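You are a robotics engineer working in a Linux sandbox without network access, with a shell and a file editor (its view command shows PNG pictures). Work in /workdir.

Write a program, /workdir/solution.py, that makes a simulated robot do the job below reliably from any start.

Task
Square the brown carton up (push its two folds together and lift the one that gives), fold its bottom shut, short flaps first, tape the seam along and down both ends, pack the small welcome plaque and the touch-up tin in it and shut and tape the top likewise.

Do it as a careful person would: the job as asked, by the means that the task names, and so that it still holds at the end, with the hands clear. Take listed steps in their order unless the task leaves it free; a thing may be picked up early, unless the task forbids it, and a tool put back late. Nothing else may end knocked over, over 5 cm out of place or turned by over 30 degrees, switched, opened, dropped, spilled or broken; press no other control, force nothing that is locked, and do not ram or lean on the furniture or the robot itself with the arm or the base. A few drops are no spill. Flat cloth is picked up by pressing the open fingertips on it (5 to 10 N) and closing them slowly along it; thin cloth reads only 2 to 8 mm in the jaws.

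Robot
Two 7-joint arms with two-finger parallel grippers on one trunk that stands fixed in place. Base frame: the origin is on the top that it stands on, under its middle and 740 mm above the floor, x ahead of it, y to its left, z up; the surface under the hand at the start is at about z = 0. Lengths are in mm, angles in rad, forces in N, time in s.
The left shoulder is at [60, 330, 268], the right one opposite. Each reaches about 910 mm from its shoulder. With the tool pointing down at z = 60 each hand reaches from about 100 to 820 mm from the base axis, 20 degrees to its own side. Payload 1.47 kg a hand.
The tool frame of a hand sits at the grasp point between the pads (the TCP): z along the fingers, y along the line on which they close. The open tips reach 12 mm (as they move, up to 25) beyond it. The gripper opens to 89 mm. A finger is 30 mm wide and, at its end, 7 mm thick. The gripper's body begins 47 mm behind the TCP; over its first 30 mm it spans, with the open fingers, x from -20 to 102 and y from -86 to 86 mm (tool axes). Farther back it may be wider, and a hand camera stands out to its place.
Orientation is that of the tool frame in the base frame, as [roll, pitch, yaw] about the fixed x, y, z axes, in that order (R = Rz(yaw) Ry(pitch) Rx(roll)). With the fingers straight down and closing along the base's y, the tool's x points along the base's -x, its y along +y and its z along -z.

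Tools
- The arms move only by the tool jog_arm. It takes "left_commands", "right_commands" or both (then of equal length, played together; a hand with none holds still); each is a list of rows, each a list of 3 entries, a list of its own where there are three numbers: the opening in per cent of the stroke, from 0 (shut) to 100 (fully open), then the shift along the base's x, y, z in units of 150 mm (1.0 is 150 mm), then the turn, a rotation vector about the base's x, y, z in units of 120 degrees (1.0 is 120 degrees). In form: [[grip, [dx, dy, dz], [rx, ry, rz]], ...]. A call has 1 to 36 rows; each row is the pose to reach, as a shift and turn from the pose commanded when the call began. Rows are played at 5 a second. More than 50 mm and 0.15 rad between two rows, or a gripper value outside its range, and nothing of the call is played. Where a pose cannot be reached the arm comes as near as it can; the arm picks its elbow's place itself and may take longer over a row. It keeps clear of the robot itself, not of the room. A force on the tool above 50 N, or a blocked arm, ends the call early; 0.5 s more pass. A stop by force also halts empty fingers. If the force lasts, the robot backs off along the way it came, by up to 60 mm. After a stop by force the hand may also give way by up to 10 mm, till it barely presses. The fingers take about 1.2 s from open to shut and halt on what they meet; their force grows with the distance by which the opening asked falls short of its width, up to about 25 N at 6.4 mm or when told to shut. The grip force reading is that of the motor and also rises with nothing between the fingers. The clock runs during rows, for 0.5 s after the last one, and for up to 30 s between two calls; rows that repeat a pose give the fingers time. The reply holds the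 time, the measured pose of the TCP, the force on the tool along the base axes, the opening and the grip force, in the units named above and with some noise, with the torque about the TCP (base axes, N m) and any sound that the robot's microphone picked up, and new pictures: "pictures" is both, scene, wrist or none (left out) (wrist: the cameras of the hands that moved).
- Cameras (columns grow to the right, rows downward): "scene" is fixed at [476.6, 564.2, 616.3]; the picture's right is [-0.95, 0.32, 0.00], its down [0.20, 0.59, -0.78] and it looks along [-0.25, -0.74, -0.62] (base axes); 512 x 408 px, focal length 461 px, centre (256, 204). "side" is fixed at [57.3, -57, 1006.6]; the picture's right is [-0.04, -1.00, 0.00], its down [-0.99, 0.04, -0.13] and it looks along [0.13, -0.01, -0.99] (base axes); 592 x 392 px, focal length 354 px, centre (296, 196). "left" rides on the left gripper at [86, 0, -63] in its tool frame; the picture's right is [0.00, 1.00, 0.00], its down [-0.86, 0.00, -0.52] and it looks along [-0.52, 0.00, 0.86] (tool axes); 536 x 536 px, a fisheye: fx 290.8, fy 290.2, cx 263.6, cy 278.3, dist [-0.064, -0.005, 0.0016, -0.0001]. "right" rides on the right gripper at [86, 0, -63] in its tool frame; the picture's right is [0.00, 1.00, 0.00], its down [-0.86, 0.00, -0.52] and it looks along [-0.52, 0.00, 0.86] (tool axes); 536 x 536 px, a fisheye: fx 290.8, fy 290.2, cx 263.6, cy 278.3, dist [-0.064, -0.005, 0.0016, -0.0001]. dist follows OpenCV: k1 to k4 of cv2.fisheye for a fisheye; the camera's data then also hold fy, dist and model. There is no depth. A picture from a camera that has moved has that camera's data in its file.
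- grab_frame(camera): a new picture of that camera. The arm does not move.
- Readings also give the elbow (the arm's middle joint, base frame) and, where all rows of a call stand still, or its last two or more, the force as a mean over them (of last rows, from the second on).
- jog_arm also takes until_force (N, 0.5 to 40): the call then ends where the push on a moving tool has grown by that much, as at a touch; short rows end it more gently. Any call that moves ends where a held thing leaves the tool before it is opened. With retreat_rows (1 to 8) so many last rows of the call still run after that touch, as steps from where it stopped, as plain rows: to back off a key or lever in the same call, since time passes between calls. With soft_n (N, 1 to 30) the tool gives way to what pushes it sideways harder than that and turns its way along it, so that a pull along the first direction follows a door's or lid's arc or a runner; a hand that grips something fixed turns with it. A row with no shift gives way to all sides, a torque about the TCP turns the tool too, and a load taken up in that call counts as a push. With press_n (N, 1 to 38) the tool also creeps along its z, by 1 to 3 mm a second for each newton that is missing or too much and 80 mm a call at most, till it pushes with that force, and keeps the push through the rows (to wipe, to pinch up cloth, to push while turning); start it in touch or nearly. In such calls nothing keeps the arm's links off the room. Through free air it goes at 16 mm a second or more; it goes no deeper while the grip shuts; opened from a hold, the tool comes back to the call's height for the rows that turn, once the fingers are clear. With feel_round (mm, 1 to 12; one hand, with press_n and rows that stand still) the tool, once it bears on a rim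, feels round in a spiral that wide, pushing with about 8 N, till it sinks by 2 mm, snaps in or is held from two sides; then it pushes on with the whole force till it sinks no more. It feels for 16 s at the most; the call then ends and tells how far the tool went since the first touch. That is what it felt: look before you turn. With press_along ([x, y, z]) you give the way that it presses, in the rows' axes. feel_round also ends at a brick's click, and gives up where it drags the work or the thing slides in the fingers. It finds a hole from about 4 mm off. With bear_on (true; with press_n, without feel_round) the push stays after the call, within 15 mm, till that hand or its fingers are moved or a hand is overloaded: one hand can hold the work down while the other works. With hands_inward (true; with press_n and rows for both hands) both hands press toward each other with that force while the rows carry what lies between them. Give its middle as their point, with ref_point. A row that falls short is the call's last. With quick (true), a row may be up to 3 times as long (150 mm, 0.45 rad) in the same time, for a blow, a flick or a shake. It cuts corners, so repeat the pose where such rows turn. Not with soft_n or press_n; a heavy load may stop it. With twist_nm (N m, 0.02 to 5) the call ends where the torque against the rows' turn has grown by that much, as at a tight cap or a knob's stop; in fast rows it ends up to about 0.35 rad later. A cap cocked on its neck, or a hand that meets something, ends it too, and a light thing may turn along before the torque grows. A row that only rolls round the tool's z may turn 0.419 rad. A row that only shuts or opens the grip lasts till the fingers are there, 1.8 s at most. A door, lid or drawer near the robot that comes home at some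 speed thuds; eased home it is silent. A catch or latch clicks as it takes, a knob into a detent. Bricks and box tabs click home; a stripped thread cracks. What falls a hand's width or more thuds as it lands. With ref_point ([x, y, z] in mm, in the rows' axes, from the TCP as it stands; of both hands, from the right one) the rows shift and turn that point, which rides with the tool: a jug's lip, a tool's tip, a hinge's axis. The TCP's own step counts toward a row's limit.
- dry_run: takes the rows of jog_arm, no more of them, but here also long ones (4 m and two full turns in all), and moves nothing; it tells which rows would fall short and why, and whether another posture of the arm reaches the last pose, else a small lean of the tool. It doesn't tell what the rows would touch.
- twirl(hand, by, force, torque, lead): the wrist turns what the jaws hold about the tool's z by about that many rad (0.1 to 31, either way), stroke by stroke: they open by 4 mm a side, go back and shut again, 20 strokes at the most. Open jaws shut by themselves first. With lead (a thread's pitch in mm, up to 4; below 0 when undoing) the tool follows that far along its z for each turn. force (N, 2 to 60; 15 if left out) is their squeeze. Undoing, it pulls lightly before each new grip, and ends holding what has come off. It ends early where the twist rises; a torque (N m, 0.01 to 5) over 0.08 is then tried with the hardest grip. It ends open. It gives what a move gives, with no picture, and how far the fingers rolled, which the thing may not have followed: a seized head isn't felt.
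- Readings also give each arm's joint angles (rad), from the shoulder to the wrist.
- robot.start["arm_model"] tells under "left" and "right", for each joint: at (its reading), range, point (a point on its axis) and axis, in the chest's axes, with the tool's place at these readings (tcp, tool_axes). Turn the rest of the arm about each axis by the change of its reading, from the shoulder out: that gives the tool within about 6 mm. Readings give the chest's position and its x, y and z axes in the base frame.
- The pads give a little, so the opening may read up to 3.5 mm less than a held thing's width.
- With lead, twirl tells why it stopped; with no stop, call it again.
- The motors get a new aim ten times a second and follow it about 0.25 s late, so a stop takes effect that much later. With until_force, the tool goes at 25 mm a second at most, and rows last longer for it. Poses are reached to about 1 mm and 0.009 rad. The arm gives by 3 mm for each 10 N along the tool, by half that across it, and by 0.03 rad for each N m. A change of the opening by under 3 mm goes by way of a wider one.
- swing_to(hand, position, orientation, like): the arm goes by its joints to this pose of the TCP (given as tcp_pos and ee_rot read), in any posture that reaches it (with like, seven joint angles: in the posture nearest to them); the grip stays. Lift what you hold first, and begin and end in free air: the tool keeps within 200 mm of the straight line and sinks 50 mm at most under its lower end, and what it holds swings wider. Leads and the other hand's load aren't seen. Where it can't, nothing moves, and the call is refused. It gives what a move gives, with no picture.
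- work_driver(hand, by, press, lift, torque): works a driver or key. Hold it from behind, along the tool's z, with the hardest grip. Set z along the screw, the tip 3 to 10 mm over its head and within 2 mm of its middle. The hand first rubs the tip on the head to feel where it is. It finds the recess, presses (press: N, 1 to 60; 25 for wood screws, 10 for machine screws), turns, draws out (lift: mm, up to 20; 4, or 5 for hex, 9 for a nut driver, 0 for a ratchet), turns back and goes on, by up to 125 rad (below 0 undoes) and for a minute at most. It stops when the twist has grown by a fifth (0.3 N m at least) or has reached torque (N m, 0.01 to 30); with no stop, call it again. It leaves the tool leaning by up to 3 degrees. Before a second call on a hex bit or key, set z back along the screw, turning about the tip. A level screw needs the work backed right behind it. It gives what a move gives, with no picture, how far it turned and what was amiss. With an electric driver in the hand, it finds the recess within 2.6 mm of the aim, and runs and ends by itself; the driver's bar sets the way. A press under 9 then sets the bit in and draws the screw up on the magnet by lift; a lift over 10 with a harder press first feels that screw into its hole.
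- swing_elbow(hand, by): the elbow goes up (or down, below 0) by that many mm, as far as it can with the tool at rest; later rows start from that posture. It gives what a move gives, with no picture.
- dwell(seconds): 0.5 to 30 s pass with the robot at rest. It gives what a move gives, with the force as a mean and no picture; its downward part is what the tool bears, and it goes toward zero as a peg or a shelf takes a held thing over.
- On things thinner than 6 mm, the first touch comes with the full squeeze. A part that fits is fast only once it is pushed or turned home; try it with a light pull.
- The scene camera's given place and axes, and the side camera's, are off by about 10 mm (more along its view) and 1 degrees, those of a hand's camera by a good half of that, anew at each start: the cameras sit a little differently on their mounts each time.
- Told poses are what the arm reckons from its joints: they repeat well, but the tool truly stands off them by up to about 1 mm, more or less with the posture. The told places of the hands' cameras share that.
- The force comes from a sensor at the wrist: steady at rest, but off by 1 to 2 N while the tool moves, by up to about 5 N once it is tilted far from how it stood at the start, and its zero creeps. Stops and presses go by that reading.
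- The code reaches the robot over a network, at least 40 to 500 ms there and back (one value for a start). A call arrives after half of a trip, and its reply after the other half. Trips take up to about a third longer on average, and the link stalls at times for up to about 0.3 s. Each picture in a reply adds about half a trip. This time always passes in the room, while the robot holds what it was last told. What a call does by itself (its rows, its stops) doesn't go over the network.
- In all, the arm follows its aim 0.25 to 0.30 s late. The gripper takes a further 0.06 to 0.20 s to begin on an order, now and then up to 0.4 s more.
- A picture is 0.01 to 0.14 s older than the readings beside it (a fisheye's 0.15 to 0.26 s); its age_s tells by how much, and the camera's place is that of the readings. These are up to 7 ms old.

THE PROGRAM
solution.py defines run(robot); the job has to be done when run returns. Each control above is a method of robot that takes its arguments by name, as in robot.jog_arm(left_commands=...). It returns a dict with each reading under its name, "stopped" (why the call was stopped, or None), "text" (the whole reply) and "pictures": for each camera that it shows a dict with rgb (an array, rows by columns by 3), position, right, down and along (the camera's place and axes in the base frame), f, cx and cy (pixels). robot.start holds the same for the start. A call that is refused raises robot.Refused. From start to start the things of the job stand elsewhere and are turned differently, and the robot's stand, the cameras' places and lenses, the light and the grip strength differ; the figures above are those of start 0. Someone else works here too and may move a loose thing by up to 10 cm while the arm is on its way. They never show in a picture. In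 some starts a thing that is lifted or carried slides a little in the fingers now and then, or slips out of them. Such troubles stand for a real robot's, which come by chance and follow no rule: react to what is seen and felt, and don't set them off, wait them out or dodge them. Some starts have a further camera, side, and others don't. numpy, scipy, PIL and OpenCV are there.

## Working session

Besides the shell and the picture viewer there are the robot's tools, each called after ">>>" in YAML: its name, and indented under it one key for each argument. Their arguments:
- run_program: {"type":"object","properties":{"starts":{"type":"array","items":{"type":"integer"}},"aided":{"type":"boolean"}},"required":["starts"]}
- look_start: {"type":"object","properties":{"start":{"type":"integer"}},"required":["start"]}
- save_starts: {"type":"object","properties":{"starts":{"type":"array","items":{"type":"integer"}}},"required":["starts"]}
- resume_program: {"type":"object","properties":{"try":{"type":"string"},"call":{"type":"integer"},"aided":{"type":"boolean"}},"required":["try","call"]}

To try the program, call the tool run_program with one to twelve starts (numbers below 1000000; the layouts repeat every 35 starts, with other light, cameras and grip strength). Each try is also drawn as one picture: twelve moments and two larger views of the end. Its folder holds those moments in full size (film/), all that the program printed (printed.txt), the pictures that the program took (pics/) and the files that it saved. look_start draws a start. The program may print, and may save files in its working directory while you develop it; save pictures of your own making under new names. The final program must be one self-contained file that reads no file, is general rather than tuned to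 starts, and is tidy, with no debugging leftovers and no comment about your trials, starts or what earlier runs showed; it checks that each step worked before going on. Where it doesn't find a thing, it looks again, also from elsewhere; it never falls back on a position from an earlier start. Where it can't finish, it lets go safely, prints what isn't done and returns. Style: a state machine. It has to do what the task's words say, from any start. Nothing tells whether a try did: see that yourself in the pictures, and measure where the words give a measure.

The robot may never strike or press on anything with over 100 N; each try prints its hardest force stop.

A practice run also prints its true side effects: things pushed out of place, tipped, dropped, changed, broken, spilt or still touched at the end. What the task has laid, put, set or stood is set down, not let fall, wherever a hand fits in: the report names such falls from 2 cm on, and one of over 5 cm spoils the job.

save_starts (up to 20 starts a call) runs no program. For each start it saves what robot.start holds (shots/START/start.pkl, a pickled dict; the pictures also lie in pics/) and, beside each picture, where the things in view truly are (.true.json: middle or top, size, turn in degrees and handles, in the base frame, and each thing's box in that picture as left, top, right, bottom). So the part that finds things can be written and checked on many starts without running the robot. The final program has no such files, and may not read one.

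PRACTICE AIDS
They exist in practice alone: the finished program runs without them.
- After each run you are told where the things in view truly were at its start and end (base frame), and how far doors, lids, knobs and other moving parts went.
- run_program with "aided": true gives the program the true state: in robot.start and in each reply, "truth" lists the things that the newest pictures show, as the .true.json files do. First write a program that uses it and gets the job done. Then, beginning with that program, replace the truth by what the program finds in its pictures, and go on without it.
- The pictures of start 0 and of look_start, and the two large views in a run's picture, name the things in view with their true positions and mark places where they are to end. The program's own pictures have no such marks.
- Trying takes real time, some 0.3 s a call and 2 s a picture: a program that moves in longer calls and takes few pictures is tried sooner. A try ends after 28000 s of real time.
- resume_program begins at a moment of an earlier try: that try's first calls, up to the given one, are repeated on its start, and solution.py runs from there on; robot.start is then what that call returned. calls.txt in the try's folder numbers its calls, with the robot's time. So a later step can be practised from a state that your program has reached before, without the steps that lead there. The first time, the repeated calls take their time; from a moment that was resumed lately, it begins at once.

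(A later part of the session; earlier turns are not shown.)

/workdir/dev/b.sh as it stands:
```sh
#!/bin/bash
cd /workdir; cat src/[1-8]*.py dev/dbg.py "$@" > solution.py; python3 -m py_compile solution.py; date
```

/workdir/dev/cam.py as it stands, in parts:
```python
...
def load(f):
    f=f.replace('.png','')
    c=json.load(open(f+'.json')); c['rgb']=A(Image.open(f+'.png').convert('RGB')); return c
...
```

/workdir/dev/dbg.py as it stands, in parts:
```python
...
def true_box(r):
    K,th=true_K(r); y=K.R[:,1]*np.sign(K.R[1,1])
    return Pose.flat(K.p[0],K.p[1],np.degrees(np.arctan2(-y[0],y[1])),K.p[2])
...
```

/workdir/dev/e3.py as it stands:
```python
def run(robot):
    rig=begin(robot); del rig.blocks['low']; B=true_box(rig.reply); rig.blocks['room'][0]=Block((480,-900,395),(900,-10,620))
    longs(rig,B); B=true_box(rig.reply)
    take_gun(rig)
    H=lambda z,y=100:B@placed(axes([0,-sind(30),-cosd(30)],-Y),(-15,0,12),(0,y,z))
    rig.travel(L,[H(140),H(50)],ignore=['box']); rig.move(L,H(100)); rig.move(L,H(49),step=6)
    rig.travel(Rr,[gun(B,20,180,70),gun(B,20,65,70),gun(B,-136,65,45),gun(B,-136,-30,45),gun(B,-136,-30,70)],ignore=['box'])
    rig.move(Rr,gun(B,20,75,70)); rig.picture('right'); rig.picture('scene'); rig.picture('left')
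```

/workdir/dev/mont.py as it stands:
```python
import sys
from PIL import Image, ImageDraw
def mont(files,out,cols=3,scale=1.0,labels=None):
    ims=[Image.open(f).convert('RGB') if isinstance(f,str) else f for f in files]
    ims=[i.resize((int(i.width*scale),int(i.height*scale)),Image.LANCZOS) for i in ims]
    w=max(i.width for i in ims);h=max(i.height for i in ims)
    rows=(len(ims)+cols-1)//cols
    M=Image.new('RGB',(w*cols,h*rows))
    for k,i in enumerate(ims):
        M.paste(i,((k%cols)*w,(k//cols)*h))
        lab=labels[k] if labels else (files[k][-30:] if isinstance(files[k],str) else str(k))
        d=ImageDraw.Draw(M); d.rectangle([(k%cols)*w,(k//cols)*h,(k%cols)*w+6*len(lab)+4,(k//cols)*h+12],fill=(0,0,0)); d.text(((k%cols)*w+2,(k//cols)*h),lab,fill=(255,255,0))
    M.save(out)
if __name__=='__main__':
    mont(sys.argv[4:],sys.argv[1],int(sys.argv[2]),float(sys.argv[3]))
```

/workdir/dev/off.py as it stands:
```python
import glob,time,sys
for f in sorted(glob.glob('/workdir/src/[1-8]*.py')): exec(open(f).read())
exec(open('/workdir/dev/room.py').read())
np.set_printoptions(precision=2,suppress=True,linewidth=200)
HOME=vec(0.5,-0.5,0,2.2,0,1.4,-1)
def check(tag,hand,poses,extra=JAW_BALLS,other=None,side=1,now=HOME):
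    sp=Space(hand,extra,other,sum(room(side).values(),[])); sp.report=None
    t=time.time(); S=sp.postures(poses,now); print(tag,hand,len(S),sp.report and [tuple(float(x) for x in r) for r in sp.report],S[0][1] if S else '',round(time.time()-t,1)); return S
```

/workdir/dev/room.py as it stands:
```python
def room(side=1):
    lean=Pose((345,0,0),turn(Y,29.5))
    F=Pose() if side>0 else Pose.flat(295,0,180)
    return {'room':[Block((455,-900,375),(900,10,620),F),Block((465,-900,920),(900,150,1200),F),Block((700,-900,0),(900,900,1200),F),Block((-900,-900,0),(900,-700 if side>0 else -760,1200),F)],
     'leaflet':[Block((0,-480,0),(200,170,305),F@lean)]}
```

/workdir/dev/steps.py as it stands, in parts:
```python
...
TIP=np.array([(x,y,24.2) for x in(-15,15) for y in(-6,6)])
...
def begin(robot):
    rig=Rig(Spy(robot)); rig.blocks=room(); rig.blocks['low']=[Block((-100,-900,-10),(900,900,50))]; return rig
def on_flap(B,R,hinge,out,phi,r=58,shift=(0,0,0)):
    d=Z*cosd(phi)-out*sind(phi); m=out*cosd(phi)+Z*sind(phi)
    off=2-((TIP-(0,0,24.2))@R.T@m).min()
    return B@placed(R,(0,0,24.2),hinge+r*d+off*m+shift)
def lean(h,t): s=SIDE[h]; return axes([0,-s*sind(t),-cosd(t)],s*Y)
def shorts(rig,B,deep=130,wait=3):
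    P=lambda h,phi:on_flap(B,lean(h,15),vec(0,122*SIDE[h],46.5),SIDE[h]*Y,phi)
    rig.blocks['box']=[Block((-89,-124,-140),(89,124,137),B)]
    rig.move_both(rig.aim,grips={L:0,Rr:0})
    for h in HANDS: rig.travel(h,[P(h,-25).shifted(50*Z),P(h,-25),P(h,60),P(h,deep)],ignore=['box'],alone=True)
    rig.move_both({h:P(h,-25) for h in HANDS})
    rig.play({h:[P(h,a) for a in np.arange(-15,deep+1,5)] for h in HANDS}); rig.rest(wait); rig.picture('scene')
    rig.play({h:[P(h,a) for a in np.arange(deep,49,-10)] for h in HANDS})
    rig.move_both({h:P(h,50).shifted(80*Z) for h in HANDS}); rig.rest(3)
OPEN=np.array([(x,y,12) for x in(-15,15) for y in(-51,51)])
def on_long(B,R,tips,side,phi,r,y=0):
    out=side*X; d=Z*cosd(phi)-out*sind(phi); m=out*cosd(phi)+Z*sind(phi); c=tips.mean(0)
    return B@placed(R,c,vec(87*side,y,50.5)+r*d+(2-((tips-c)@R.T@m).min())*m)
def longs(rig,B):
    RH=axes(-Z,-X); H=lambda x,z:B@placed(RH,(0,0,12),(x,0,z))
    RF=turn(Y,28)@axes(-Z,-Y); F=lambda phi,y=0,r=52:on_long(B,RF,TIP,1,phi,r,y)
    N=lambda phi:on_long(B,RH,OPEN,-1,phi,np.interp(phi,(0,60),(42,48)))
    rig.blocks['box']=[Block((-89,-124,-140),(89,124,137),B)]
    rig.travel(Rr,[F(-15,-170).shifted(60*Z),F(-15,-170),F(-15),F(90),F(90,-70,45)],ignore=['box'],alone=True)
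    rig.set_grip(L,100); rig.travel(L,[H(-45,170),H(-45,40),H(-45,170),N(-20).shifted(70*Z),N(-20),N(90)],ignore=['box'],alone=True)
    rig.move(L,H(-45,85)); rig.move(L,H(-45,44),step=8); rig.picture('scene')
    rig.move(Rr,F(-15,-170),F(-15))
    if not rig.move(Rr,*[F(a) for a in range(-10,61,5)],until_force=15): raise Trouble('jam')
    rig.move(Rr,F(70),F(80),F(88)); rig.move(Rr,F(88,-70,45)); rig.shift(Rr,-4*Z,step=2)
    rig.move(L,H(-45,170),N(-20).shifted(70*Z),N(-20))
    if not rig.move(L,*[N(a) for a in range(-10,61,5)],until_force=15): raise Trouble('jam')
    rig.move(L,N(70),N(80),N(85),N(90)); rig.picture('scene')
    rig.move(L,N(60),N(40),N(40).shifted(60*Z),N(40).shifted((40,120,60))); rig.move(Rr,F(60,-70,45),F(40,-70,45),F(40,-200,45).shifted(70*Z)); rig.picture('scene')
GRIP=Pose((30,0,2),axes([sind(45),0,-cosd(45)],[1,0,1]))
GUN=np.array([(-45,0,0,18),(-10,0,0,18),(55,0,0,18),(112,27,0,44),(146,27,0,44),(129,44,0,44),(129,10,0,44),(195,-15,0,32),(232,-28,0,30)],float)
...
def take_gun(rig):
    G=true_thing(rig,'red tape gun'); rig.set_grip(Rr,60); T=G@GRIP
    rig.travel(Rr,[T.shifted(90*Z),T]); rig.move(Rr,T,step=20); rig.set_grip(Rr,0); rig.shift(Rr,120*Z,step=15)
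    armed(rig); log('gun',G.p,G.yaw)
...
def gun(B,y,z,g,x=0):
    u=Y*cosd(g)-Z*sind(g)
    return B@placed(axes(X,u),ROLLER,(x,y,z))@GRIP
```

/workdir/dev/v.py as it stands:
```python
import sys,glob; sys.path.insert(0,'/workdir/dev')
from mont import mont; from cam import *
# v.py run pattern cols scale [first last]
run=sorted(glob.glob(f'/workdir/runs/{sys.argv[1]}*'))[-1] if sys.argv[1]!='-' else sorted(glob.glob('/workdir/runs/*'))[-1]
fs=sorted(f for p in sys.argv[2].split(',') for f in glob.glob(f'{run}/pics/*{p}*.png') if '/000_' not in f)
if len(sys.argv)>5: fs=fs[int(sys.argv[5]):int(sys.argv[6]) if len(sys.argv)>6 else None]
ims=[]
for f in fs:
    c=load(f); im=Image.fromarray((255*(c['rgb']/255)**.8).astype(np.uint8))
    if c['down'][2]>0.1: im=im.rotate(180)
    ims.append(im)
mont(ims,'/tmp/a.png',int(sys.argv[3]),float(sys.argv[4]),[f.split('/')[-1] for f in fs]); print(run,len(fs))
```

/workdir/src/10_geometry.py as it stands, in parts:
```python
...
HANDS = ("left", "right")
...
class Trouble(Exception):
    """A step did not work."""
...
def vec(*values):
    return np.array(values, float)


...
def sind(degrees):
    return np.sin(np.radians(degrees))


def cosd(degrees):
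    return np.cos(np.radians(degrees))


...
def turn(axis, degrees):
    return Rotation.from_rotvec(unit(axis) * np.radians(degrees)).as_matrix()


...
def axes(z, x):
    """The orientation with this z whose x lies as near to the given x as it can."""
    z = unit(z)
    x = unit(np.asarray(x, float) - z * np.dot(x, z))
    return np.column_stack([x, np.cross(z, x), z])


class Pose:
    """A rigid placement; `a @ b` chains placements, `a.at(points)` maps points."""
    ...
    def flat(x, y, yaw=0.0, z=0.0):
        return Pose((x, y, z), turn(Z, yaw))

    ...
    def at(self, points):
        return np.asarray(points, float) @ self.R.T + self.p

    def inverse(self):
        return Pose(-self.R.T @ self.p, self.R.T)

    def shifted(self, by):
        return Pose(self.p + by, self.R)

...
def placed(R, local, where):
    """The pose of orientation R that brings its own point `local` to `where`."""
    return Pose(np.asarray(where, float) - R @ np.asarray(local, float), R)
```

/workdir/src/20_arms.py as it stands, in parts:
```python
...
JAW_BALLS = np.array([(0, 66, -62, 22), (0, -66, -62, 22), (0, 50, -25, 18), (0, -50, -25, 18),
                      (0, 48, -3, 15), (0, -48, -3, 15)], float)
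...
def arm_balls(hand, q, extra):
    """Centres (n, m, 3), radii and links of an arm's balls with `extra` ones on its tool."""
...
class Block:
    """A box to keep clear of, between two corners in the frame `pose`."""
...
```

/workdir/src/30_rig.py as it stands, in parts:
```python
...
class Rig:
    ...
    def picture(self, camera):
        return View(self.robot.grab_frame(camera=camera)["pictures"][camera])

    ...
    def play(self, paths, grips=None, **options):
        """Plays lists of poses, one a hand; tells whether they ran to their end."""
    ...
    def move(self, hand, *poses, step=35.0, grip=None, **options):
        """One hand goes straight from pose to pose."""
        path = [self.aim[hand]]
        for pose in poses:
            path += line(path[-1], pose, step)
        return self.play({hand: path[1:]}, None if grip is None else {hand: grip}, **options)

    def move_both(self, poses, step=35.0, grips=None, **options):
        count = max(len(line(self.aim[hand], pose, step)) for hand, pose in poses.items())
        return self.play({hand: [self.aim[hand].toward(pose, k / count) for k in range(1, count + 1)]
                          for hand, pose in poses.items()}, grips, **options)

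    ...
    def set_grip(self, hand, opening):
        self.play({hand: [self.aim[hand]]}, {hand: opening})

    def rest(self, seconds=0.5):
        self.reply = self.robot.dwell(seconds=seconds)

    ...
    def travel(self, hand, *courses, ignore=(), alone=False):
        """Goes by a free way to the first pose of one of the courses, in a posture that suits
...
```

View /workdir/start0/pics/000_scene.png

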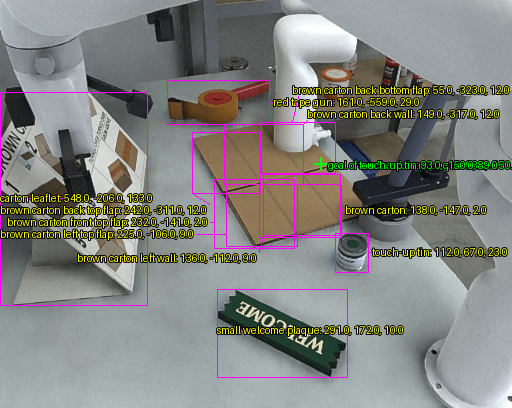

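View /workdir/start0/pics/000_side.png

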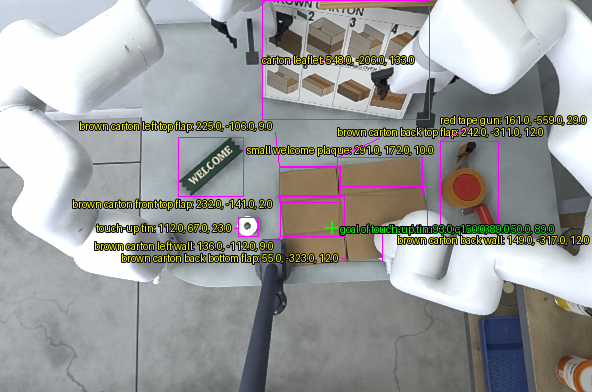

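```bash
cd /workdir && ls runs; ls runs/023_start5 runs/023_start5/pics runs/023_start5/film; python3 -c "
import json
for t in json.load(open('shots/5/pics/000_scene.true.json')): print(t)
" | cut -c1-420
```

```text
003_start0
004_start0
005_start0
006_start0
007_start0
008_start22
009_start0
010_start5
011_start5
012_start26
013_start26
014_start26
015_start26
016_start26
017_start26
018_start26
019_start26
020_start26
021_start5
022_start5
023_start5
024_start5
025_start5
runs/023_start5:
calls.txt
film
film.png
log.txt
pics
printed.txt
solution.py

runs/023_start5/film:
00_0s.png
01_19s.png
02_37s.png
03_60s.png
04_78s.png
05_97s.png
06_123s.png
07_151s.png
08_176s.png
09_210s.png
10_256s.png
11_282s.png

runs/023_start5/pics:
104_scene.json
104_scene.png
115_scene.json
115_scene.png
126_scene.json
126_scene.png
141_scene.json
141_scene.png
time_s
things
```

```bash
cd /workdir && cat > /tmp/t.py <<'E'
exec(open('/workdir/dev/off.py').read()); exec(open('/workdir/dev/steps.py').read())
for bx in (246,225):
  B=Pose.flat(bx,8,0,137)
  for l in (28,20,12):
   for xd in (-Y,Y):
    RF=turn(Y,l)@axes(-Z,xd); F=lambda phi,y=0,r=52:on_long(B,RF,TIP,1,phi,r,y)
    check(f'{bx} {l} {xd}',Rr,[F(-15,-170).shifted(60*Z),F(-15,-170),F(-15),F(90),F(90,-70,45)])
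E
python3 /tmp/t.py; python3 -c "
import json
d=json.load(open('/workdir/shots/5/pics/000_scene.true.json'))
for t in d['things']: print(t)
" | cut -c1-420
```

```text
246 28 [-0. -1. -0.] right 0 [(0.81, -72.0, 0.09), (0.81, -72.0, 0.09)]  0.1
246 28 [0. 1. 0.] right 0 [(1.03, -72.0, 0.09), (1.03, -72.0, 0.09)]  0.1
246 20 [-0. -1. -0.] right 0 [(0.75, -37.0, 0.08), (0.75, -37.0, 0.08)]  0.1
246 20 [0. 1. 0.] right 0 [(0.93, -37.0, 0.08), (0.93, -37.0, 0.08)]  0.1
246 12 [-0. -1. -0.] right 0 [(0.73, -2.0, 0.08), (0.73, -2.0, 0.08)]  0.1
246 12 [0. 1. 0.] right 0 [(0.84, -2.0, 0.08), (0.84, -2.0, 0.08)]  0.1
225 28 [-0. -1. -0.] right 0 [(0.78, -51.0, 0.09), (0.79, -51.0, 0.09)]  0.1
225 28 [0. 1. 0.] right 0 [(0.97, -51.0, 0.09), (0.97, -51.0, 0.09)]  0.1
225 20 [-0. -1. -0.] right 0 [(0.74, -16.0, 0.08), (0.73, -16.0, 0.08)]  0.1
225 20 [0. 1. 0.] right 0 [(0.88, -16.0, 0.08), (0.88, -16.0, 0.08)]  0.1
225 12 [-0. -1. -0.] right 20 [(0.73, 18.0, 0.08), (0.73, 18.0, 0.08)] [-0.08 -0.41  0.44  2.11  0.24  1.61  1.87] 0.1
225 12 [0. 1. 0.] right 21 [(0.79, 18.0, 0.07), (0.79, 18.0, 0.07)] [ 0.53 -0.37 -0.05  2.12  0.08  1.58 -1.09] 0.1
{'name': 'brown carton', 'centre': [148.0, -137.0, 2.0], 'size': [240.0, 101.0, 4.0], 'yaw': -90.0, 'tilt': 0, 'foot_top_z': [0.0, 4.0]}
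{'name': 'small welcome plaque', 'centre': [69.0, 184.0, 10.0], 'size': [200.0, 52.0, 19.0], 'yaw': -168.0, 'tilt': 0, 'foot_top_z': [0.0, 19.0], 'box': [220, 320, 255, 351]}
{'name': 'brown carton inside', 'top': [103.0, -137.0, 89.0], 'size': [228.0, 158.0], 'yaw': -90.0}
{'name': 'touch-up tin', 'centre': [134.0, 91.0, 23.0], 'size': [51.0, 51.0, 46.0], 'yaw': 104.0, 'tilt': 0, 'foot_top_z': [0.0, 46.0], 'box': [193, 271, 215, 297]}
{'name': 'carton leaflet', 'centre': [488.0, -222.0, 133.0], 'size': [420.0, 193.0, 265.0], 'yaw': -90.0, 'tilt': 0, 'foot_top_z': [0.0, 265.0], 'box': [69, 48, 207, 223]}
{'name': 'brown carton back top flap', 'centre': [242.0, -307.0, 12.0], 'handles': [[277.0, -307.0, 12.0]], 'moves': 'turns', 'axis': [0.0, 1.0, 0.0], 'pivot': [199.0, -307.0, 12.0], 'now': 0.0, 'shut_open': [90.0, 0.0], 'box': [202, 135, 258, 195]}
{'name': 'brown carton left top flap', 'centre': [238.0, -102.0, 9.0], 'handles': [[273.0, -102.0, 9.0]], 'moves': 'turns', 'axis': [0.0, 1.0, -0.03], 'pivot': [195.0, -102.0, 9.0], 'now': 0.0, 'shut_open': [90.0, 0.0], 'box': [176, 188, 228, 243]}
{'name': 'brown carton front top flap', 'centre': [242.0, -137.0, 2.0], 'handles': [[277.0, -137.0, 2.0]], 'moves': 'turns', 'axis': [0.0, -1.0, 0.0], 'pivot': [199.0, -137.0, 2.0], 'now': 0.0, 'shut_open': [90.0, 0.0], 'box': [175, 187, 228, 243]}
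{'name': 'red tape gun', 'centre': [168.0, -582.0, 29.0], 'size': [307.0, 125.0, 58.0], 'yaw': 0.0, 'tilt': 0, 'foot_top_z': [0.0, 58.0], 'handles': [[74.0, -599.0, 29.0]], 'box': [248, 84, 328, 125]}
{'name': 'brown carton back wall', 'centre': [148.0, -307.0, 12.0], 'moves': 'turns', 'axis': [-1.0, 0.0, 0.0], 'pivot': [148.0, -427.0, 10.0], 'now': 178.0, 'shut_open': [90.0, 0.0], 'box': [228, 142, 274, 207]}
{'name': 'brown carton left wall', 'centre': [148.0, -102.0, 9.0], 'moves': 'turns', 'axis': [-1.0, 0.0, 0.0], 'pivot': [148.0, -187.0, 10.0], 'now': 2.0, 'shut_open': [90.0, 0.0], 'box': [203, 197, 258, 256]}
```

View /workdir/runs/023_start5/film.png

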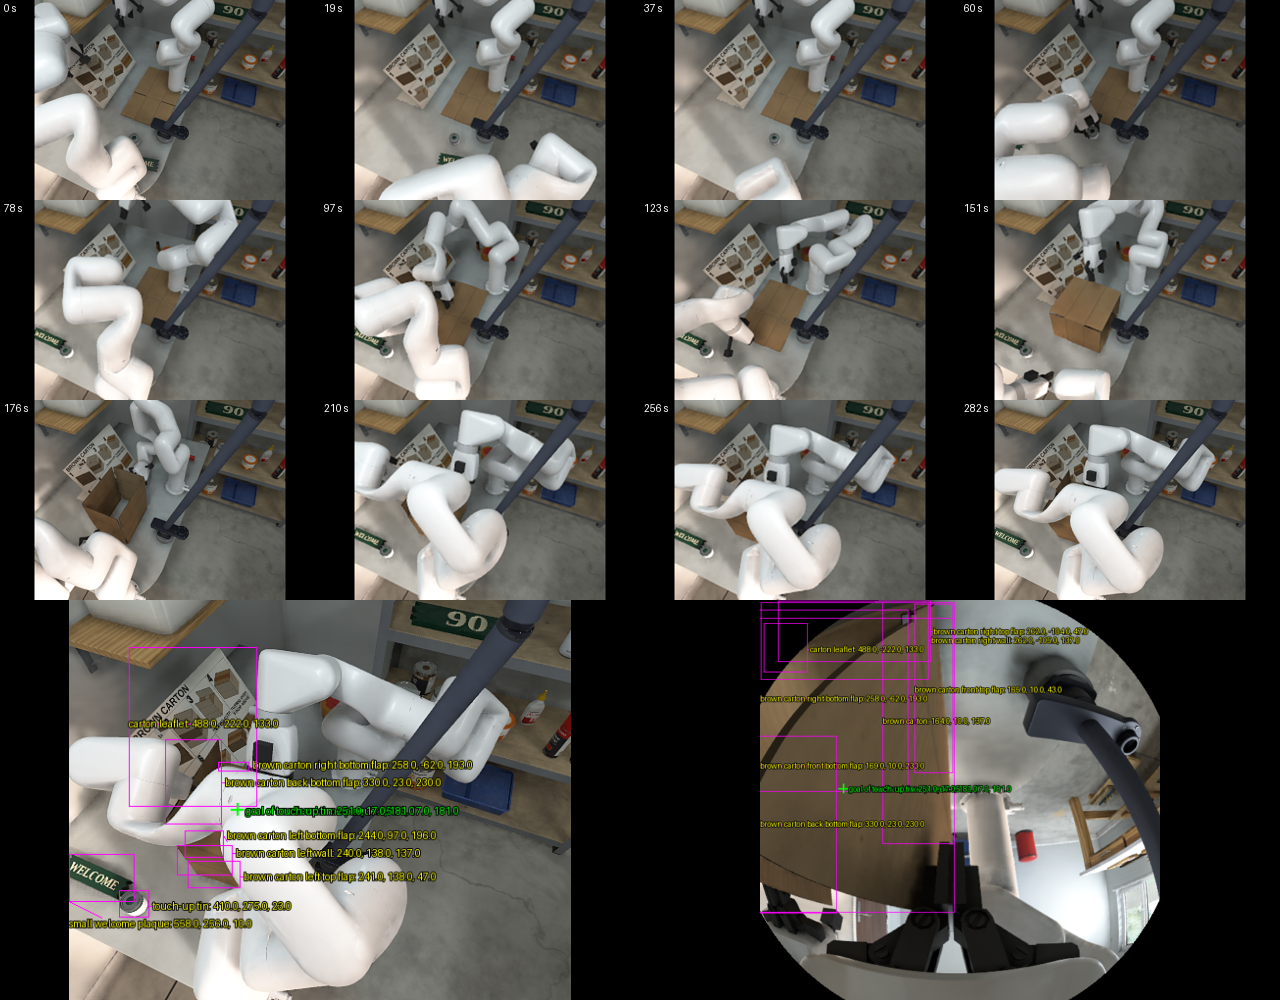

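```bash
cd /workdir && python3 - <<'E'
s=open('dev/steps.py').read()
a=s.index('def longs'); b=s.index('GRIP=Pose')
s=s[:a]+'''def longs(rig,B):
    RH=axes(-Z,-X); H=lambda x,z:B@placed(RH,(0,0,12),(x,0,z))
    RF=axes([-sind(18),-sind(22),-1],Y); F=lambda phi,y=70,r=55:on_long(B,RF,TIP,1,phi,r,y)
    RN=axes([sind(10),sind(22),-1],-Y); N=lambda phi,y=-50,r=55:on_long(B,RN,TIP,-1,phi,r,y)
    rig.blocks['box']=[Block((-89,-124,-140),(89,124,137),B)]
    rig.travel(L,[F(-15,170).shifted(60*Z),F(-15,170),F(-15),F(90)],ignore=['box'],alone=True)
    rig.set_grip(Rr,100); rig.travel(Rr,[H(-45,170),H(-45,40),H(-45,170),N(-20).shifted(70*Z),N(-20),N(90)],ignore=['box'],alone=True)
    rig.move(Rr,H(-45,85)); rig.move(Rr,H(-45,44),step=8); rig.picture('scene')
    rig.move(L,F(-15,170),F(-15))
    if not rig.move(L,*[F(a) for a in range(-10,61,5)],until_force=15): raise Trouble('jam')
    rig.move(Rr,H(-45,170)); rig.move(Rr,N(-20).shifted(70*Z),N(-20),grip=0)
    if not rig.move(Rr,*[N(a) for a in range(-10,61,5)],until_force=15): raise Trouble('jam')
    rig.play({L:[F(a) for a in range(65,93,3)],Rr:[N(a) for a in range(65,93,3)]}); rig.picture('scene')
    rig.play({L:[F(a) for a in range(80,30,-10)],Rr:[N(a) for a in range(80,30,-10)]})
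    rig.move_both({L:F(40,120).shifted(70*Z),Rr:N(40,-120).shifted(70*Z)}); rig.picture('scene')
'''+s[b:]
open('dev/steps.py','w').write(s)
E
dev/b.sh dev/room.py dev/steps.py dev/e3.py
```

```text
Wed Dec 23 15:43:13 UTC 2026
```

>>> resume_program:
  try: "023_start5"
  call: 91
  aided: true

```text
start 5: the program crashed; ended at 259 s after 28 calls; force stops 1, the hardest at 50 N; side effects: none; picture: runs/026_start5/film.png
truly, at the start (base frame, mm): brown carton middle [148.0, -137.0, 2.0], turned -90.0 degrees; small welcome plaque middle [69.0, 184.0, 10.0], turned -168.0 degrees; brown carton inside top [103.0, -137.0, 89.0], turned -90.0 degrees; touch-up tin middle [134.0, 91.0, 23.0], turned 104.0 degrees; carton leaflet middle [488.0, -222.0, 133.0], turned -90.0 degrees; brown carton back top flap middle [242.0, -307.0, 12.0], turned to 0.0 degrees (shut 90.0, open 0.0); brown carton left top flap middle [238.0, -102.0, 9.0], turned to 0.0 degrees (shut 90.0, open 0.0); brown carton front top flap middle [242.0, -137.0, 2.0], turned to 0.0 degrees (shut 90.0, open 0.0); red tape gun middle [168.0, -582.0, 29.0], turned 0.0 degrees; brown carton back wall middle [148.0, -307.0, 12.0], turned to 178.0 degrees (shut 90.0, open 0.0); brown carton left wall middle [148.0, -102.0, 9.0], turned to 2.0 degrees (shut 90.0, open 0.0)
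truly, at the end (base frame, mm): brown carton middle [101.0, -9.0, 137.0], turned -80.0 degrees; small welcome plaque middle [558.0, 256.0, 10.0], turned 180.0 degrees; brown carton inside top [186.0, 6.0, 181.0], turned -80.0 degrees; touch-up tin middle [410.0, 275.0, 23.0], turned 45.0 degrees; brown carton right bottom flap middle [202.0, -74.0, 192.0], turned to 78.0 degrees (shut 90.0, open 0.0); brown carton back bottom flap middle [272.0, 17.0, 230.0], turned to 1.0 degrees (shut 90.0, open 0.0); brown carton front bottom flap middle [100.0, -9.0, 230.0], turned to -0.6 degrees (shut 90.0, open 0.0); brown carton right wall middle [208.0, -116.0, 137.0], turned to 88.6 degrees (shut 90.0, open 0.0); brown carton left bottom flap middle [172.0, 84.0, 197.0], turned to 71.7 degrees (shut 90.0, open 0.0); brown carton back wall middle [272.0, 17.0, 137.0], turned to 91.4 degrees (shut 90.0, open 0.0); brown carton left wall middle [165.0, 124.0, 137.0], turned to 88.6 degrees (shut 90.0, open 0.0); brown carton right top flap middle [208.0, -116.0, 47.0], turned to 0.0 degrees (shut 90.0, open 0.0); brown carton back top flap middle [273.0, 18.0, 43.0], turned to -0.9 degrees (shut 90.0, open 0.0); brown carton front top flap middle [101.0, -9.0, 43.0], turned to -0.1 degrees (shut 90.0, open 0.0); brown carton left top flap middle [165.0, 124.0, 47.0], turned to 0.0 degrees (shut 90.0, open 0.0); carton leaflet middle [488.0, -222.0, 133.0], turned -90.0 degrees
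truly, parts that move: brown carton back top flap turns from 90 (shut) to 0 (open) degrees: 0 at the start, -1 to 0.2 on the way, -0.9 at the end; brown carton left top flap turns from 90 (shut) to 0 (open) degrees: 0 at the start, 0 to 0 on the way, 0 at the end; brown carton front top flap turns from 90 (shut) to 0 (open) degrees: 0 at the start, -0.3 to 4.2 on the way, -0.1 at the end; brown carton back wall turns from 90 (shut) to 0 (open) degrees: 178 at the start, 91.2 to 178 on the way, 91.4 at the end; brown carton left wall turns from 90 (shut) to 0 (open) degrees: 2 at the start, 2 to 88.8 on the way, 88.6 at the end; brown carton left bottom flap turns from 90 (shut) to 0 (open) degrees: 71.7 at the start, 71.7 to 93.4 on the way, 71.7 at the end; brown carton right bottom flap turns from 90 (shut) to 0 (open) degrees: 78 at the start, 78 to 93.1 on the way, 78 at the end; brown carton front bottom flap turns from 90 (shut) to 0 (open) degrees: 0.2 at the start, -0.6 to 3.8 on the way, -0.6 at the end
Traceback (most recent call last):
  File "solution.py", line 635, in run
    take_gun(rig)
    ~~~~~~~~^^^^^
  File "solution.py", line 625, in take_gun
    G=true_thing(rig,'red tape gun'); rig.set_grip(Rr,60); T=G@GRIP
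                                                             ~^~~~~
TypeError: unsupported operand type(s) for @: 'NoneType' and 'Pose'
```

```bash
cd /workdir && python3 dev/l.py; python3 dev/v.py - scene,right,left 3 0.9
```

```text
15:44 026_start5 calls 119
92 swing 209.2 L[363,186,320] W=88 lB=72 rB=78 K[246,8,137] p90 y-0
93 211.5 R[247,-89,331] w89 
98 223.1 R[200,8,233] w89 
99 225.2 R[201,8,193] F[0.3,-0.1,2.4] w89 W=88 lB=93 rB=93 K[246,8,136] p90 y-0
100 pic scene 
101 227.6 L[363,85,260] W=88 lB=93 rB=93 K[246,8,137] p90 y-0
102 231.5 L[299,86,246] F[3.9,0.8,3.5] W=88 bB=8 fB=4 lB=93 rB=93 fT=4 K[210,6,136] p90 y8
103 233.2 R[201,8,318] w89 W=88 lB=81 rB=84 K[204,3,137] p90 y10
104 237.2 R[129,-49,292] W=89 lB=72 rB=78 K[186,4,137] p90 y10 !! stopped in row 15 (right hand): the force on the tool passed its limit at 50 N (the readings are from after the stop); the commanded pose is now the measured one
105 242.1 R[198,-50,245] 
106 245.0 L[290,86,230] F[0.1,0.1,29.8] R[210,-50,216] W=89 lB=72 rB=87 K[187,4,136] p90 y10
107 pic scene 
108 247.4 L[308,86,243] R[183,-50,259] W=89 lB=72 rB=78 K[186,4,137] p90 y10
109 248.9 L[312,136,328] R[182,-120,328] 
110 pic scene 
111 pic side 
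112 dwell 251.2 L[312,136,328] R[182,-120,328] 
113 pic scene 
114 dwell 253.0 L[312,136,328] R[182,-120,328] 
115 pic left 
116 dwell 254.8 L[312,136,328] R[182,-120,328] 
117 pic right 
118 dwell 256.6 L[312,136,328] R[182,-120,328] 
119 258.4 R[182,-120,328] w54 
/workdir/runs/026_start5 6
```

```bash
cd /workdir && python3 dev/l.py 023 84 104 | cut -c1-200; python3 - <<'E'
s=open('dev/steps.py').read()
a=s.index('def longs'); b=s.index('GRIP=Pose')
s=s[:a]+'''def longs(rig,B):
    RF=axes([-sind(15),-sind(25),-1],Y); F=lambda phi,y=25,r=68:on_long(B,RF,TIP,1,phi,r,y)
    RN=axes([sind(10),sind(25),-1],-Y); N=lambda phi,y=-25,r=68:on_long(B,RN,TIP,-1,phi,r,y)
    rig.blocks['box']=[Block((-89,-124,-140),(89,124,137),B)]
    rig.travel(L,[F(-15).shifted(60*Z),F(-15),F(90)],ignore=['box'],alone=True)
    rig.travel(Rr,[N(-15).shifted(60*Z),N(-15),N(90)],ignore=['box'],alone=True)
    def go(A,**kw): return rig.play({L:[F(a,np.interp(a,(20,70),(10,40)),np.interp(a,(20,70),(68,50))) for a in A],Rr:[N(a,-np.interp(a,(20,70),(10,40)),np.interp(a,(20,70),(68,50))) for a in A]},**kw)
    go([-15])
    for A in (range(-10,16,5),range(20,31,5),range(35,61,5)):
        if not go(A,until_force=15): raise Trouble('jam')
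    go(range(65,93,3)); rig.picture('scene'); go(range(80,30,-10))
    rig.move_both({L:F(40,120).shifted(70*Z),Rr:N(40,-120).shifted(70*Z)}); rig.picture('scene')
'''+s[b:]
s=s.replace("P=lambda h,phi:on_flap(B,lean(h,15),","P=lambda h,phi:on_flap(B,lean(h,np.interp(phi,(100,160),(15,0))),")
s=s.replace("    rig.play({h:[P(h,a) for a in np.arange(-15,deep+1,5)] for h in HANDS}); rig.rest(wait); rig.picture('scene')\n",
"    rig.play({h:[P(h,a) for a in np.arange(-15,126,5)] for h in HANDS})\n    for a in range(135,deep+1,10):\n        if not rig.play({h:[P(h,a-5),P(h,a)] for h in HANDS},until_force=10): break\n    deep=a-10\n")
s=s.replace("; rig.rest(3)\n","\n")
open('dev/steps.py','w').write(s)
E
cat > dev/e3.py <<'E'
def run(robot):
    rig=begin(robot); del rig.blocks['low']; B=true_box(rig.reply); rig.blocks['room'][0]=Block((480,-900,395),(900,-10,620))
    shorts(rig,B,165); B=true_box(rig.reply)
    longs(rig,B); B=true_box(rig.reply)
    rig.travel(Rr,[Pose((200,-560,250),axes(-Z,X))])
    take_gun(rig)
    H=lambda z,y=100:B@placed(axes([0,-sind(30),-cosd(30)],-Y),(-15,0,12),(0,y,z))
    rig.set_grip(L,100); rig.travel(L,[H(140),H(50)],ignore=['box']); rig.move(L,H(100)); rig.move(L,H(49),step=6)
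    rig.travel(Rr,[gun(B,20,180,70),gun(B,20,65,70),gun(B,-136,65,45),gun(B,-136,-30,45),gun(B,-136,-30,70)],ignore=['box'])
    rig.move(Rr,gun(B,20,75,70)); rig.picture('right'); rig.picture('scene'); rig.picture('left')
E
dev/b.sh dev/room.py dev/steps.py dev/e3.py
```

```text
15:44 023_start5 calls 110
84 swing 186.5 R[247,-168,302] W=90 K[247,0,137] p90 y0
85 187.8 L[247,169,252] R[247,-168,252] 
86 194.7 L[247,74,182] F[0.7,-0.7,3.8] R[248,-73,183] F[-1.1,1.3,4.6] W=88 lB=122 rB=132 K[246,8,136] p90 y-0
87 dwell 198.5 L[247,74,182] F[0.5,-0.7,3.3] R[248,-73,183] F[0.1,1.1,4.2] W=88 lB=123 rB=133 K[246,8,136] p90 y-0
88 pic scene 
89 201.7 L[247,90,250] R[247,-89,250] W=88 lB=72 rB=78 K[246,8,137] p90 y-0
90 203.4 L[247,90,331] R[247,-89,330] 
91 dwell 207.2 L[247,90,330] R[247,-89,330] 
92 208.8 L[369,99,330] R[122,-83,329] 
93 210.1 L[369,28,330] R[123,-14,330] 
94 212.2 L[369,29,260] R[123,-13,260] 
95 215.1 L[338,42,277] F[3.5,0.8,-0.4] R[158,-15,270] F[-3.9,-1.1,-0.1] W=90 bB=8 fB=7 lB=72 rB=78 K[254,14,140] p87 y2 !! stopped in row 11 (right hand): the force on the tool passed its limit at 60 
96 216.3 L[338,48,277] F[3.1,1.1,-0.6] R[159,-14,270] F[-3.8,-1.3,0.7] W=90 bB=8 fB=7 lB=72 rB=78 K[255,17,140] p88 y5 !! stopped in row 3 (right hand): the force on the tool passed its limit at 65 N 
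97 dwell 218.1 L[339,48,277] F[3.7,0.6,-0.8] R[160,-14,270] F[-4.0,-0.6,0.6] W=90 bB=8 fB=7 lB=72 rB=78 K[255,17,140] p88 y4
98 pic scene 
99 219.9 L[339,54,270] F[4.2,1.3,-0.5] R[163,-13,268] F[-3.8,-1.3,-0.1] W=90 bB=9 fB=6 lB=72 K[252,20,137] p90 y6 !! stopped in row 3 (right hand): the force on the tool passed its limit at 73 N (the 
100 dwell 222.7 L[340,54,270] F[4.1,1.2,-0.4] R[162,-13,268] F[-4.5,-1.5,-0.1] W=90 bB=9 fB=6 lB=72 K[252,21,137] p90 y6
101 224.1 L[339,42,279] F[3.5,1.4,-0.3] R[158,-14,267] F[-3.7,-0.8,-0.4] W=90 bB=8 fB=7 lB=72 K[256,14,141] p87 y3 !! stopped in row 3 (left hand): the force on the tool passed its limit at 69 N (the 
102 dwell 229.9 L[339,42,279] F[3.3,0.8,-0.8] R[158,-15,267] F[-3.9,-0.7,0.0] W=90 bB=8 fB=7 lB=73 K[256,14,141] p87 y3
103 231.2 L[337,49,271] F[3.5,0.5,0.1] R[159,-14,266] F[-3.9,-1.3,0.8] W=90 bB=9 fB=6 lB=73 fT=3 K[250,18,137] p90 y5 !! stopped in row 3 (right hand): the force on the tool passed its limit at 58 N (
104 dwell 234.0 L[337,49,271] F[3.1,0.9,-0.3] R[159,-14,266] F[-3.5,-1.1,1.4] W=90 bB=9 fB=6 lB=73 K[251,18,137] p90 y5
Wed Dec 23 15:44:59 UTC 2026
```

>>> resume_program:
  try: "023_start5"
  call: 91
  aided: true

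```text
start 5: the program crashed; ended at 280 s after 38 calls; force stops 0; side effects: carton back bottom is still touched; carton front bottom is still touched; tape gun is still touched; picture: runs/027_start5/film.png
truly, at the start (base frame, mm): brown carton middle [148.0, -137.0, 2.0], turned -90.0 degrees; small welcome plaque middle [69.0, 184.0, 10.0], turned -168.0 degrees; brown carton inside top [103.0, -137.0, 89.0], turned -90.0 degrees; touch-up tin middle [134.0, 91.0, 23.0], turned 104.0 degrees; carton leaflet middle [488.0, -222.0, 133.0], turned -90.0 degrees; brown carton back top flap middle [242.0, -307.0, 12.0], turned to 0.0 degrees (shut 90.0, open 0.0); brown carton left top flap middle [238.0, -102.0, 9.0], turned to 0.0 degrees (shut 90.0, open 0.0); brown carton front top flap middle [242.0, -137.0, 2.0], turned to 0.0 degrees (shut 90.0, open 0.0); red tape gun middle [168.0, -582.0, 29.0], turned 0.0 degrees; brown carton back wall middle [148.0, -307.0, 12.0], turned to 178.0 degrees (shut 90.0, open 0.0); brown carton left wall middle [148.0, -102.0, 9.0], turned to 2.0 degrees (shut 90.0, open 0.0)
truly, at the end (base frame, mm): brown carton middle [161.0, -5.0, 137.0], turned -79.0 degrees; small welcome plaque middle [558.0, 256.0, 10.0], turned 180.0 degrees; brown carton inside top [246.0, 12.0, 182.0], turned -79.0 degrees; touch-up tin middle [410.0, 275.0, 23.0], turned 45.0 degrees; brown carton left bottom flap middle [230.0, 86.0, 183.0], turned to 90.7 degrees (shut 90.0, open 0.0); brown carton left wall middle [224.0, 128.0, 136.0], turned to 87.7 degrees (shut 90.0, open 0.0); red tape gun middle [168.0, -581.0, 149.0], turned 0.0 degrees; brown carton front bottom flap middle [203.0, 4.0, 192.0],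 turned to 84.3 degrees (shut 90.0, open 0.0); brown carton back bottom flap middle [291.0, 14.0, 193.0], turned to 83.4 degrees (shut 90.0, open 0.0); brown carton back wall middle [333.0, 22.0, 137.0], turned to 92.3 degrees (shut 90.0, open 0.0); brown carton left top flap middle [224.0, 128.0, 46.0], turned to 0.0 degrees (shut 90.0, open 0.0); brown carton right bottom flap middle [263.0, -68.0, 183.0], turned to 91.9 degrees (shut 90.0, open 0.0); brown carton front top flap middle [162.0, -5.0, 43.0], turned to 0.8 degrees (shut 90.0, open 0.0); brown carton back top flap middle [333.0, 21.0, 43.0], turned to 0.3 degrees (shut 90.0, open 0.0); brown carton right wall middle [270.0, -111.0, 138.0], turned to 87.7 degrees (shut 90.0, open 0.0); brown carton right top flap middle [270.0, -112.0, 48.0], turned to 0.0 degrees (shut 90.0, open 0.0)
truly, parts that move: brown carton back top flap turns from 90 (shut) to 0 (open) degrees: 0 at the start, 0 to 0.4 on the way, 0.3 at the end; brown carton left top flap turns from 90 (shut) to 0 (open) degrees: 0 at the start, 0 to 0 on the way, 0 at the end; brown carton front top flap turns from 90 (shut) to 0 (open) degrees: 0 at the start, 0 to 1 on the way, 0.8 at the end; brown carton back wall turns from 90 (shut) to 0 (open) degrees: 178 at the start, 87.9 to 178 on the way, 92.3 at the end; brown carton left wall turns from 90 (shut) to 0 (open) degrees: 2 at the start, 2 to 92.1 on the way, 87.7 at the end; brown carton left bottom flap turns from 90 (shut) to 0 (open) degrees: 71.7 at the start, 71.7 to 163.3 on the way, 90.7 at the end; brown carton right bottom flap turns from 90 (shut) to 0 (open) degrees: 78 at the start, 78 to 164.2 on the way, 91.9 at the end; brown carton front bottom flap turns from 90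 (shut) to 0 (open) degrees: 0.2 at the start, 0.1 to 84.3 on the way, 84.3 at the end
Traceback (most recent call last):
  File "solution.py", line 640, in run
    rig.travel(Rr,[gun(B,20,180,70),gun(B,20,65,70),gun(B,-136,65,45),gun(B,-136,-30,45),gun(B,-136,-30,70)],ignore=['box'])
    ~~~~~~~~~~^^^^^^^^^^^^^^^^^^^^^^^^^^^^^^^^^^^^^^^^^^^^^^^^^^^^^^^^^^^^^^^^^^^^^^^^^^^^^^^^^^^^^^^^^^^^^^^^^^^^^^^^^^^^^^
  File "solution.py", line 426, in travel
    raise Trouble(f"the {hand} arm finds no way to {courses[0][0].p.round()}")
<run_path>.Trouble: the right arm finds no way to [253. -12. 520.]
```

```bash
cd /workdir && python3 dev/l.py; python3 dev/v.py - scene,right,left 3 0.9 -3
```

```text
15:46 027_start5 calls 129
92 208.2 L[247,90,330] R[247,-89,330] W=88 lB=72 rB=78 K[246,8,137] p90 y-0
97 215.2 L[248,176,252] R[245,-160,252] 
98 221.9 L[246,78,185] F[0.3,0.0,4.3] R[246,-63,185] F[0.2,0.7,2.2] W=88 lB=123 rB=124 K[246,8,136] p90 y-0
99 223.2 L[247,81,178] F[0.6,-1.5,3.9] R[246,-65,177] F[-0.6,1.2,2.8] W=88 lB=133 rB=134 K[246,8,136] p90 y-0
100 224.5 L[247,85,169] F[-0.1,-1.7,3.4] R[246,-70,169] F[0.5,1.6,3.0] W=88 lB=143 rB=144 K[246,8,136] p90 y-0
101 225.7 L[247,91,163] F[-0.2,-2.0,3.1] R[246,-75,162] F[0.0,2.0,2.9] W=88 lB=153 rB=154 K[246,8,136] p90 y-0
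102 227.0 L[247,98,157] F[0.6,-2.9,2.6] R[246,-82,156] F[0.2,2.6,2.1] W=88 lB=163 rB=164 K[246,8,136] p90 y-0
103 230.1 L[246,93,246] R[246,-77,246] W=88 lB=96 rB=96 K[246,8,137] p90 y-0
104 231.6 L[247,97,330] R[246,-82,330] 
107 236.4 L[364,26,272] R[130,-10,272] 
108 238.7 L[333,28,278] F[4.7,1.3,-0.4] R[161,-11,277] F[-5.3,-1.0,-0.2] W=88 bB=14 fB=13 lB=96 rB=96 K[247,8,139] p90 y1
109 240.3 L[319,33,272] F[5.4,0.2,1.0] R[177,-16,271] F[-5.7,0.0,1.0] W=88 bB=24 fB=24 lB=96 rB=96 K[247,9,137] p90 y7
110 242.7 L[300,49,248] F[2.5,-3.2,6.9] R[196,-33,249] F[-2.8,3.1,7.6] W=92 bB=50 fB=48 lB=91 rB=92 K[248,8,136] p90 y8
111 245.5 L[291,55,221] F[0.4,-2.8,7.3] R[205,-38,222] F[-0.3,4.4,8.2] W=92 bB=84 fB=83 lB=91 rB=92 K[248,8,136] p90 y8
112 pic scene 
113 247.9 L[308,39,262] R[186,-23,262] W=88 bB=43 fB=43 lB=91 rB=92 K[247,7,137] p90 y11
114 249.6 L[304,137,338] R[190,-121,338] 
115 pic scene 
117 255.3 R[200,-560,250] w54 
118 swing 257.3 R[223,-405,87] w54 W=88 bB=43 fB=43 lB=91 rB=92 K[247,8,137] p90 y11
119 swing 259.3 R[104,-599,121] w54 W=88 bB=43 fB=43 lB=91 rB=92 K[247,7,137] p90 y11
120 261.1 R[104,-599,31] w54 
121 263.0 R[104,-599,31] w22 
122 265.7 R[104,-599,151] F[-0.3,0.7,-4.6] w22 
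gun [ 74. -599. 29.] 0.0
123 268.0 L[304,137,338] w89 
126 swing 274.0 L[400,35,379] w89 W=88 bB=43 fB=43 lB=91 rB=92 K[247,8,137] p90 y11
127 swing 276.0 L[230,98,294] w89 W=88 bB=43 fB=43 lB=91 rB=92 K[247,7,137] p90 y11
128 277.3 L[229,99,254] w89 
129 280.0 L[230,98,208] F[-0.3,-1.9,11.7] w91 W=88 bB=83 fB=84 lB=91 rB=92 K[247,9,137] p90 y11
/workdir/runs/027_start5 2
```

```bash
cd /workdir && ls runs | tail -3 && tail -3 runs/027_start5/log.txt | cut -c1-300 && grep -n "265.7" runs/027_start5/log.txt | cut -c1-300
```

```text
025_start5
026_start5
027_start5
36 swing 276.0 L[230,98,294] F[-0.3,-0.5,0.1] w89 W=88 bB=43 fB=43 lB=91 rB=92 K[247,7,137] p90 r0 y11  ## [0.291, -0.529, 0.154, 2.389, -2.552, -1.023, 1.948] [0.09, -0.05, 0.02]
37 jog_a 277.3 L[229,99,254] F[-0.3,0.2,-0.1] w89 W=88 bB=43 fB=43 lB=91 rB=92 K[247,7,137] p90 r0 y11  ## [0.304, -0.51, 0.134, 2.503, -2.515, -0.916, 1.862] [-0.02, -0.04, 0.0]
38 jog_a 280.0 L[230,98,208] F[-0.3,-1.9,11.7] w91 W=88 bB=83 fB=84 lB=91 rB=92 K[247,9,137] p90 r-0 y11  ## [0.33, -0.463, 0.099, 2.618, -2.45, -0.778, 1.731] [0.12, -0.02, -0.06]
31:31 jog_a 265.7 R[104,-599,151] F[-0.3,0.7,-4.6] w22 W=88 bB=43 fB=43 lB=91 rB=92 K[247,7,137] p90 r0 y11  ## [-0.646, -1.491, -1.421, 2.761, -0.696, 1.178, -1.178] [-0.17, 0.29, -0.09]
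```

View /workdir/runs/027_start5/film.png

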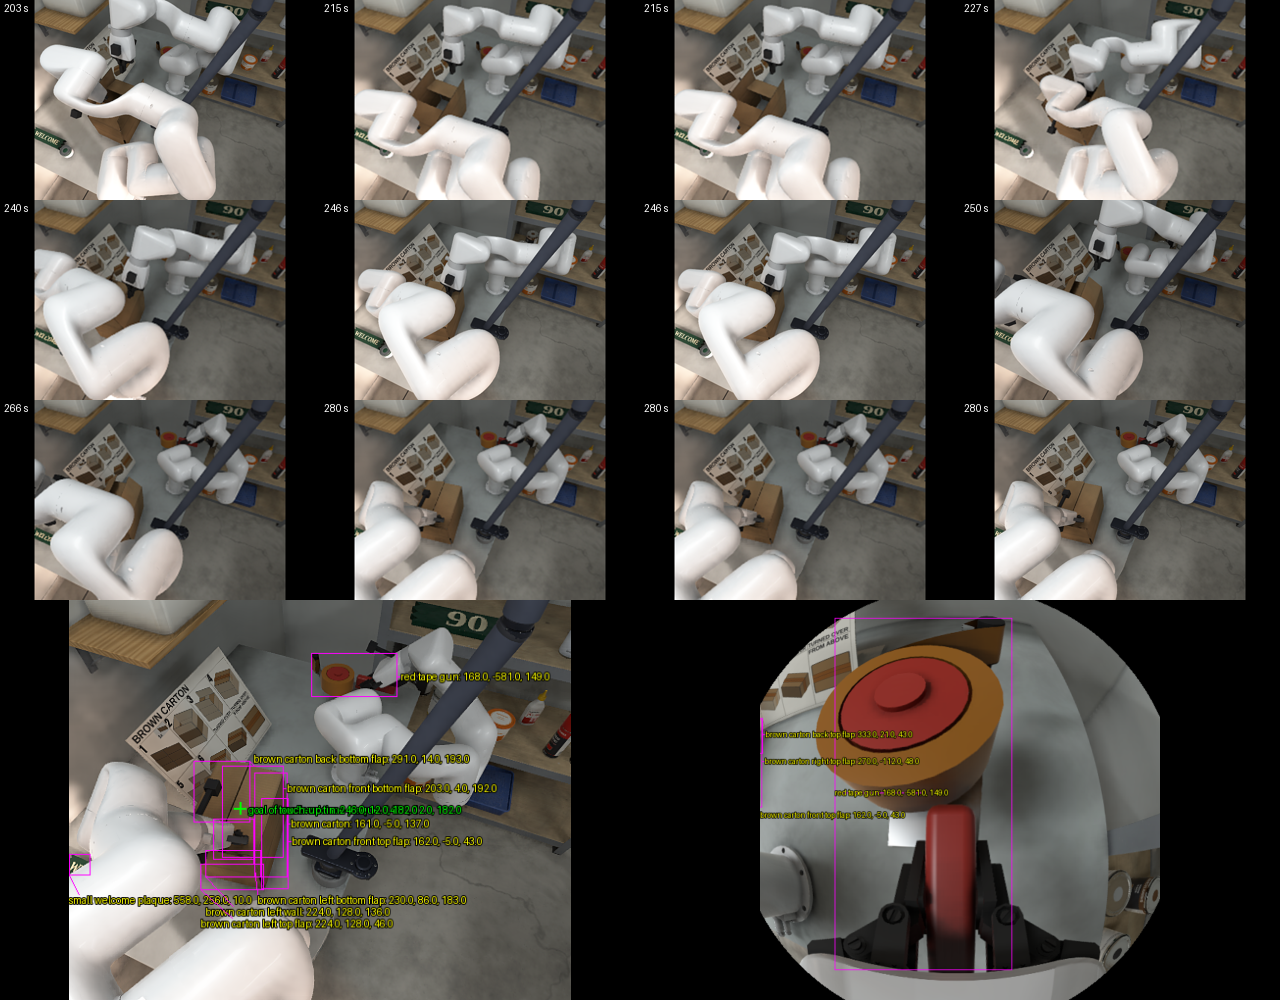

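```bash
cd /workdir && cat > /tmp/t.py <<'E'
exec(open('/workdir/dev/off.py').read()); exec(open('/workdir/dev/steps.py').read())
B=Pose.flat(247,9,11,137)
qL=vec(0.33, -0.463, 0.099, 2.618, -2.45, -0.778, 1.731)
c,r,_=arm_balls(L,qL,JAW_BALLS)
ex=np.vstack([JAW_BALLS*vec(1,.3,1,1),np.column_stack([GRIP.inverse().at(GUN[:,:3]),GUN[:,3]])])
for k in ((20,180,70),(20,100,70),(20,65,70),(0,65,55),(-136,65,45),(-136,-30,45),(-136,-30,70)):
    check(f'{k}',Rr,[gun(B,*k)],ex); check(f'   L',Rr,[gun(B,*k)],ex,(c,r))
E
python3 /tmp/t.py
```

```text
(20, 180, 70) right 9 [(0.59, 12.0, 0.0), (0.6, 11.0, 0.0)] [ 1.36  0.3  -1.06  1.11  0.99  2.52  0.52] 0.0
   L right 0 [(0.75, -21.0, 0.0), (0.77, -21.0, 0.0)]  0.0
(20, 100, 70) right 0 [(0.95, -27.0, 0.0), (0.95, -27.0, 0.0)]  0.0
   L right 0 [(0.95, -44.0, 0.0), (0.95, -44.0, 0.0)]  0.0
(20, 65, 70) right 0 [(1.03, -27.0, 0.0), (1.04, -27.0, 0.0)]  0.0
   L right 0 [(1.03, -59.0, 0.0), (1.04, -59.0, 0.0)]  0.0
(0, 65, 55) right 0 [(1.02, -48.0, 0.0), (1.02, -48.0, 0.0)]  0.0
   L right 0 [(1.02, -48.0, 0.0), (1.02, -48.0, 0.0)]  0.0
(-136, 65, 45) right 0 [(0.83, -85.0, 0.0), (0.83, -85.0, 0.0)]  0.0
   L right 0 [(0.83, -85.0, 0.0), (0.83, -85.0, 0.0)]  0.0
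(-136, -30, 45) right 0 [(1.07, -70.0, 0.0), (1.07, -70.0, 0.0)]  0.0
   L right 0 [(1.07, -70.0, 0.0), (1.07, -70.0, 0.0)]  0.0
(-136, -30, 70) right 0 [(1.11, -57.0, 0.0), (1.11, -57.0, 0.0)]  0.0
   L right 0 [(1.11, -57.0, 0.0), (1.11, -57.0, 0.0)]  0.0
```

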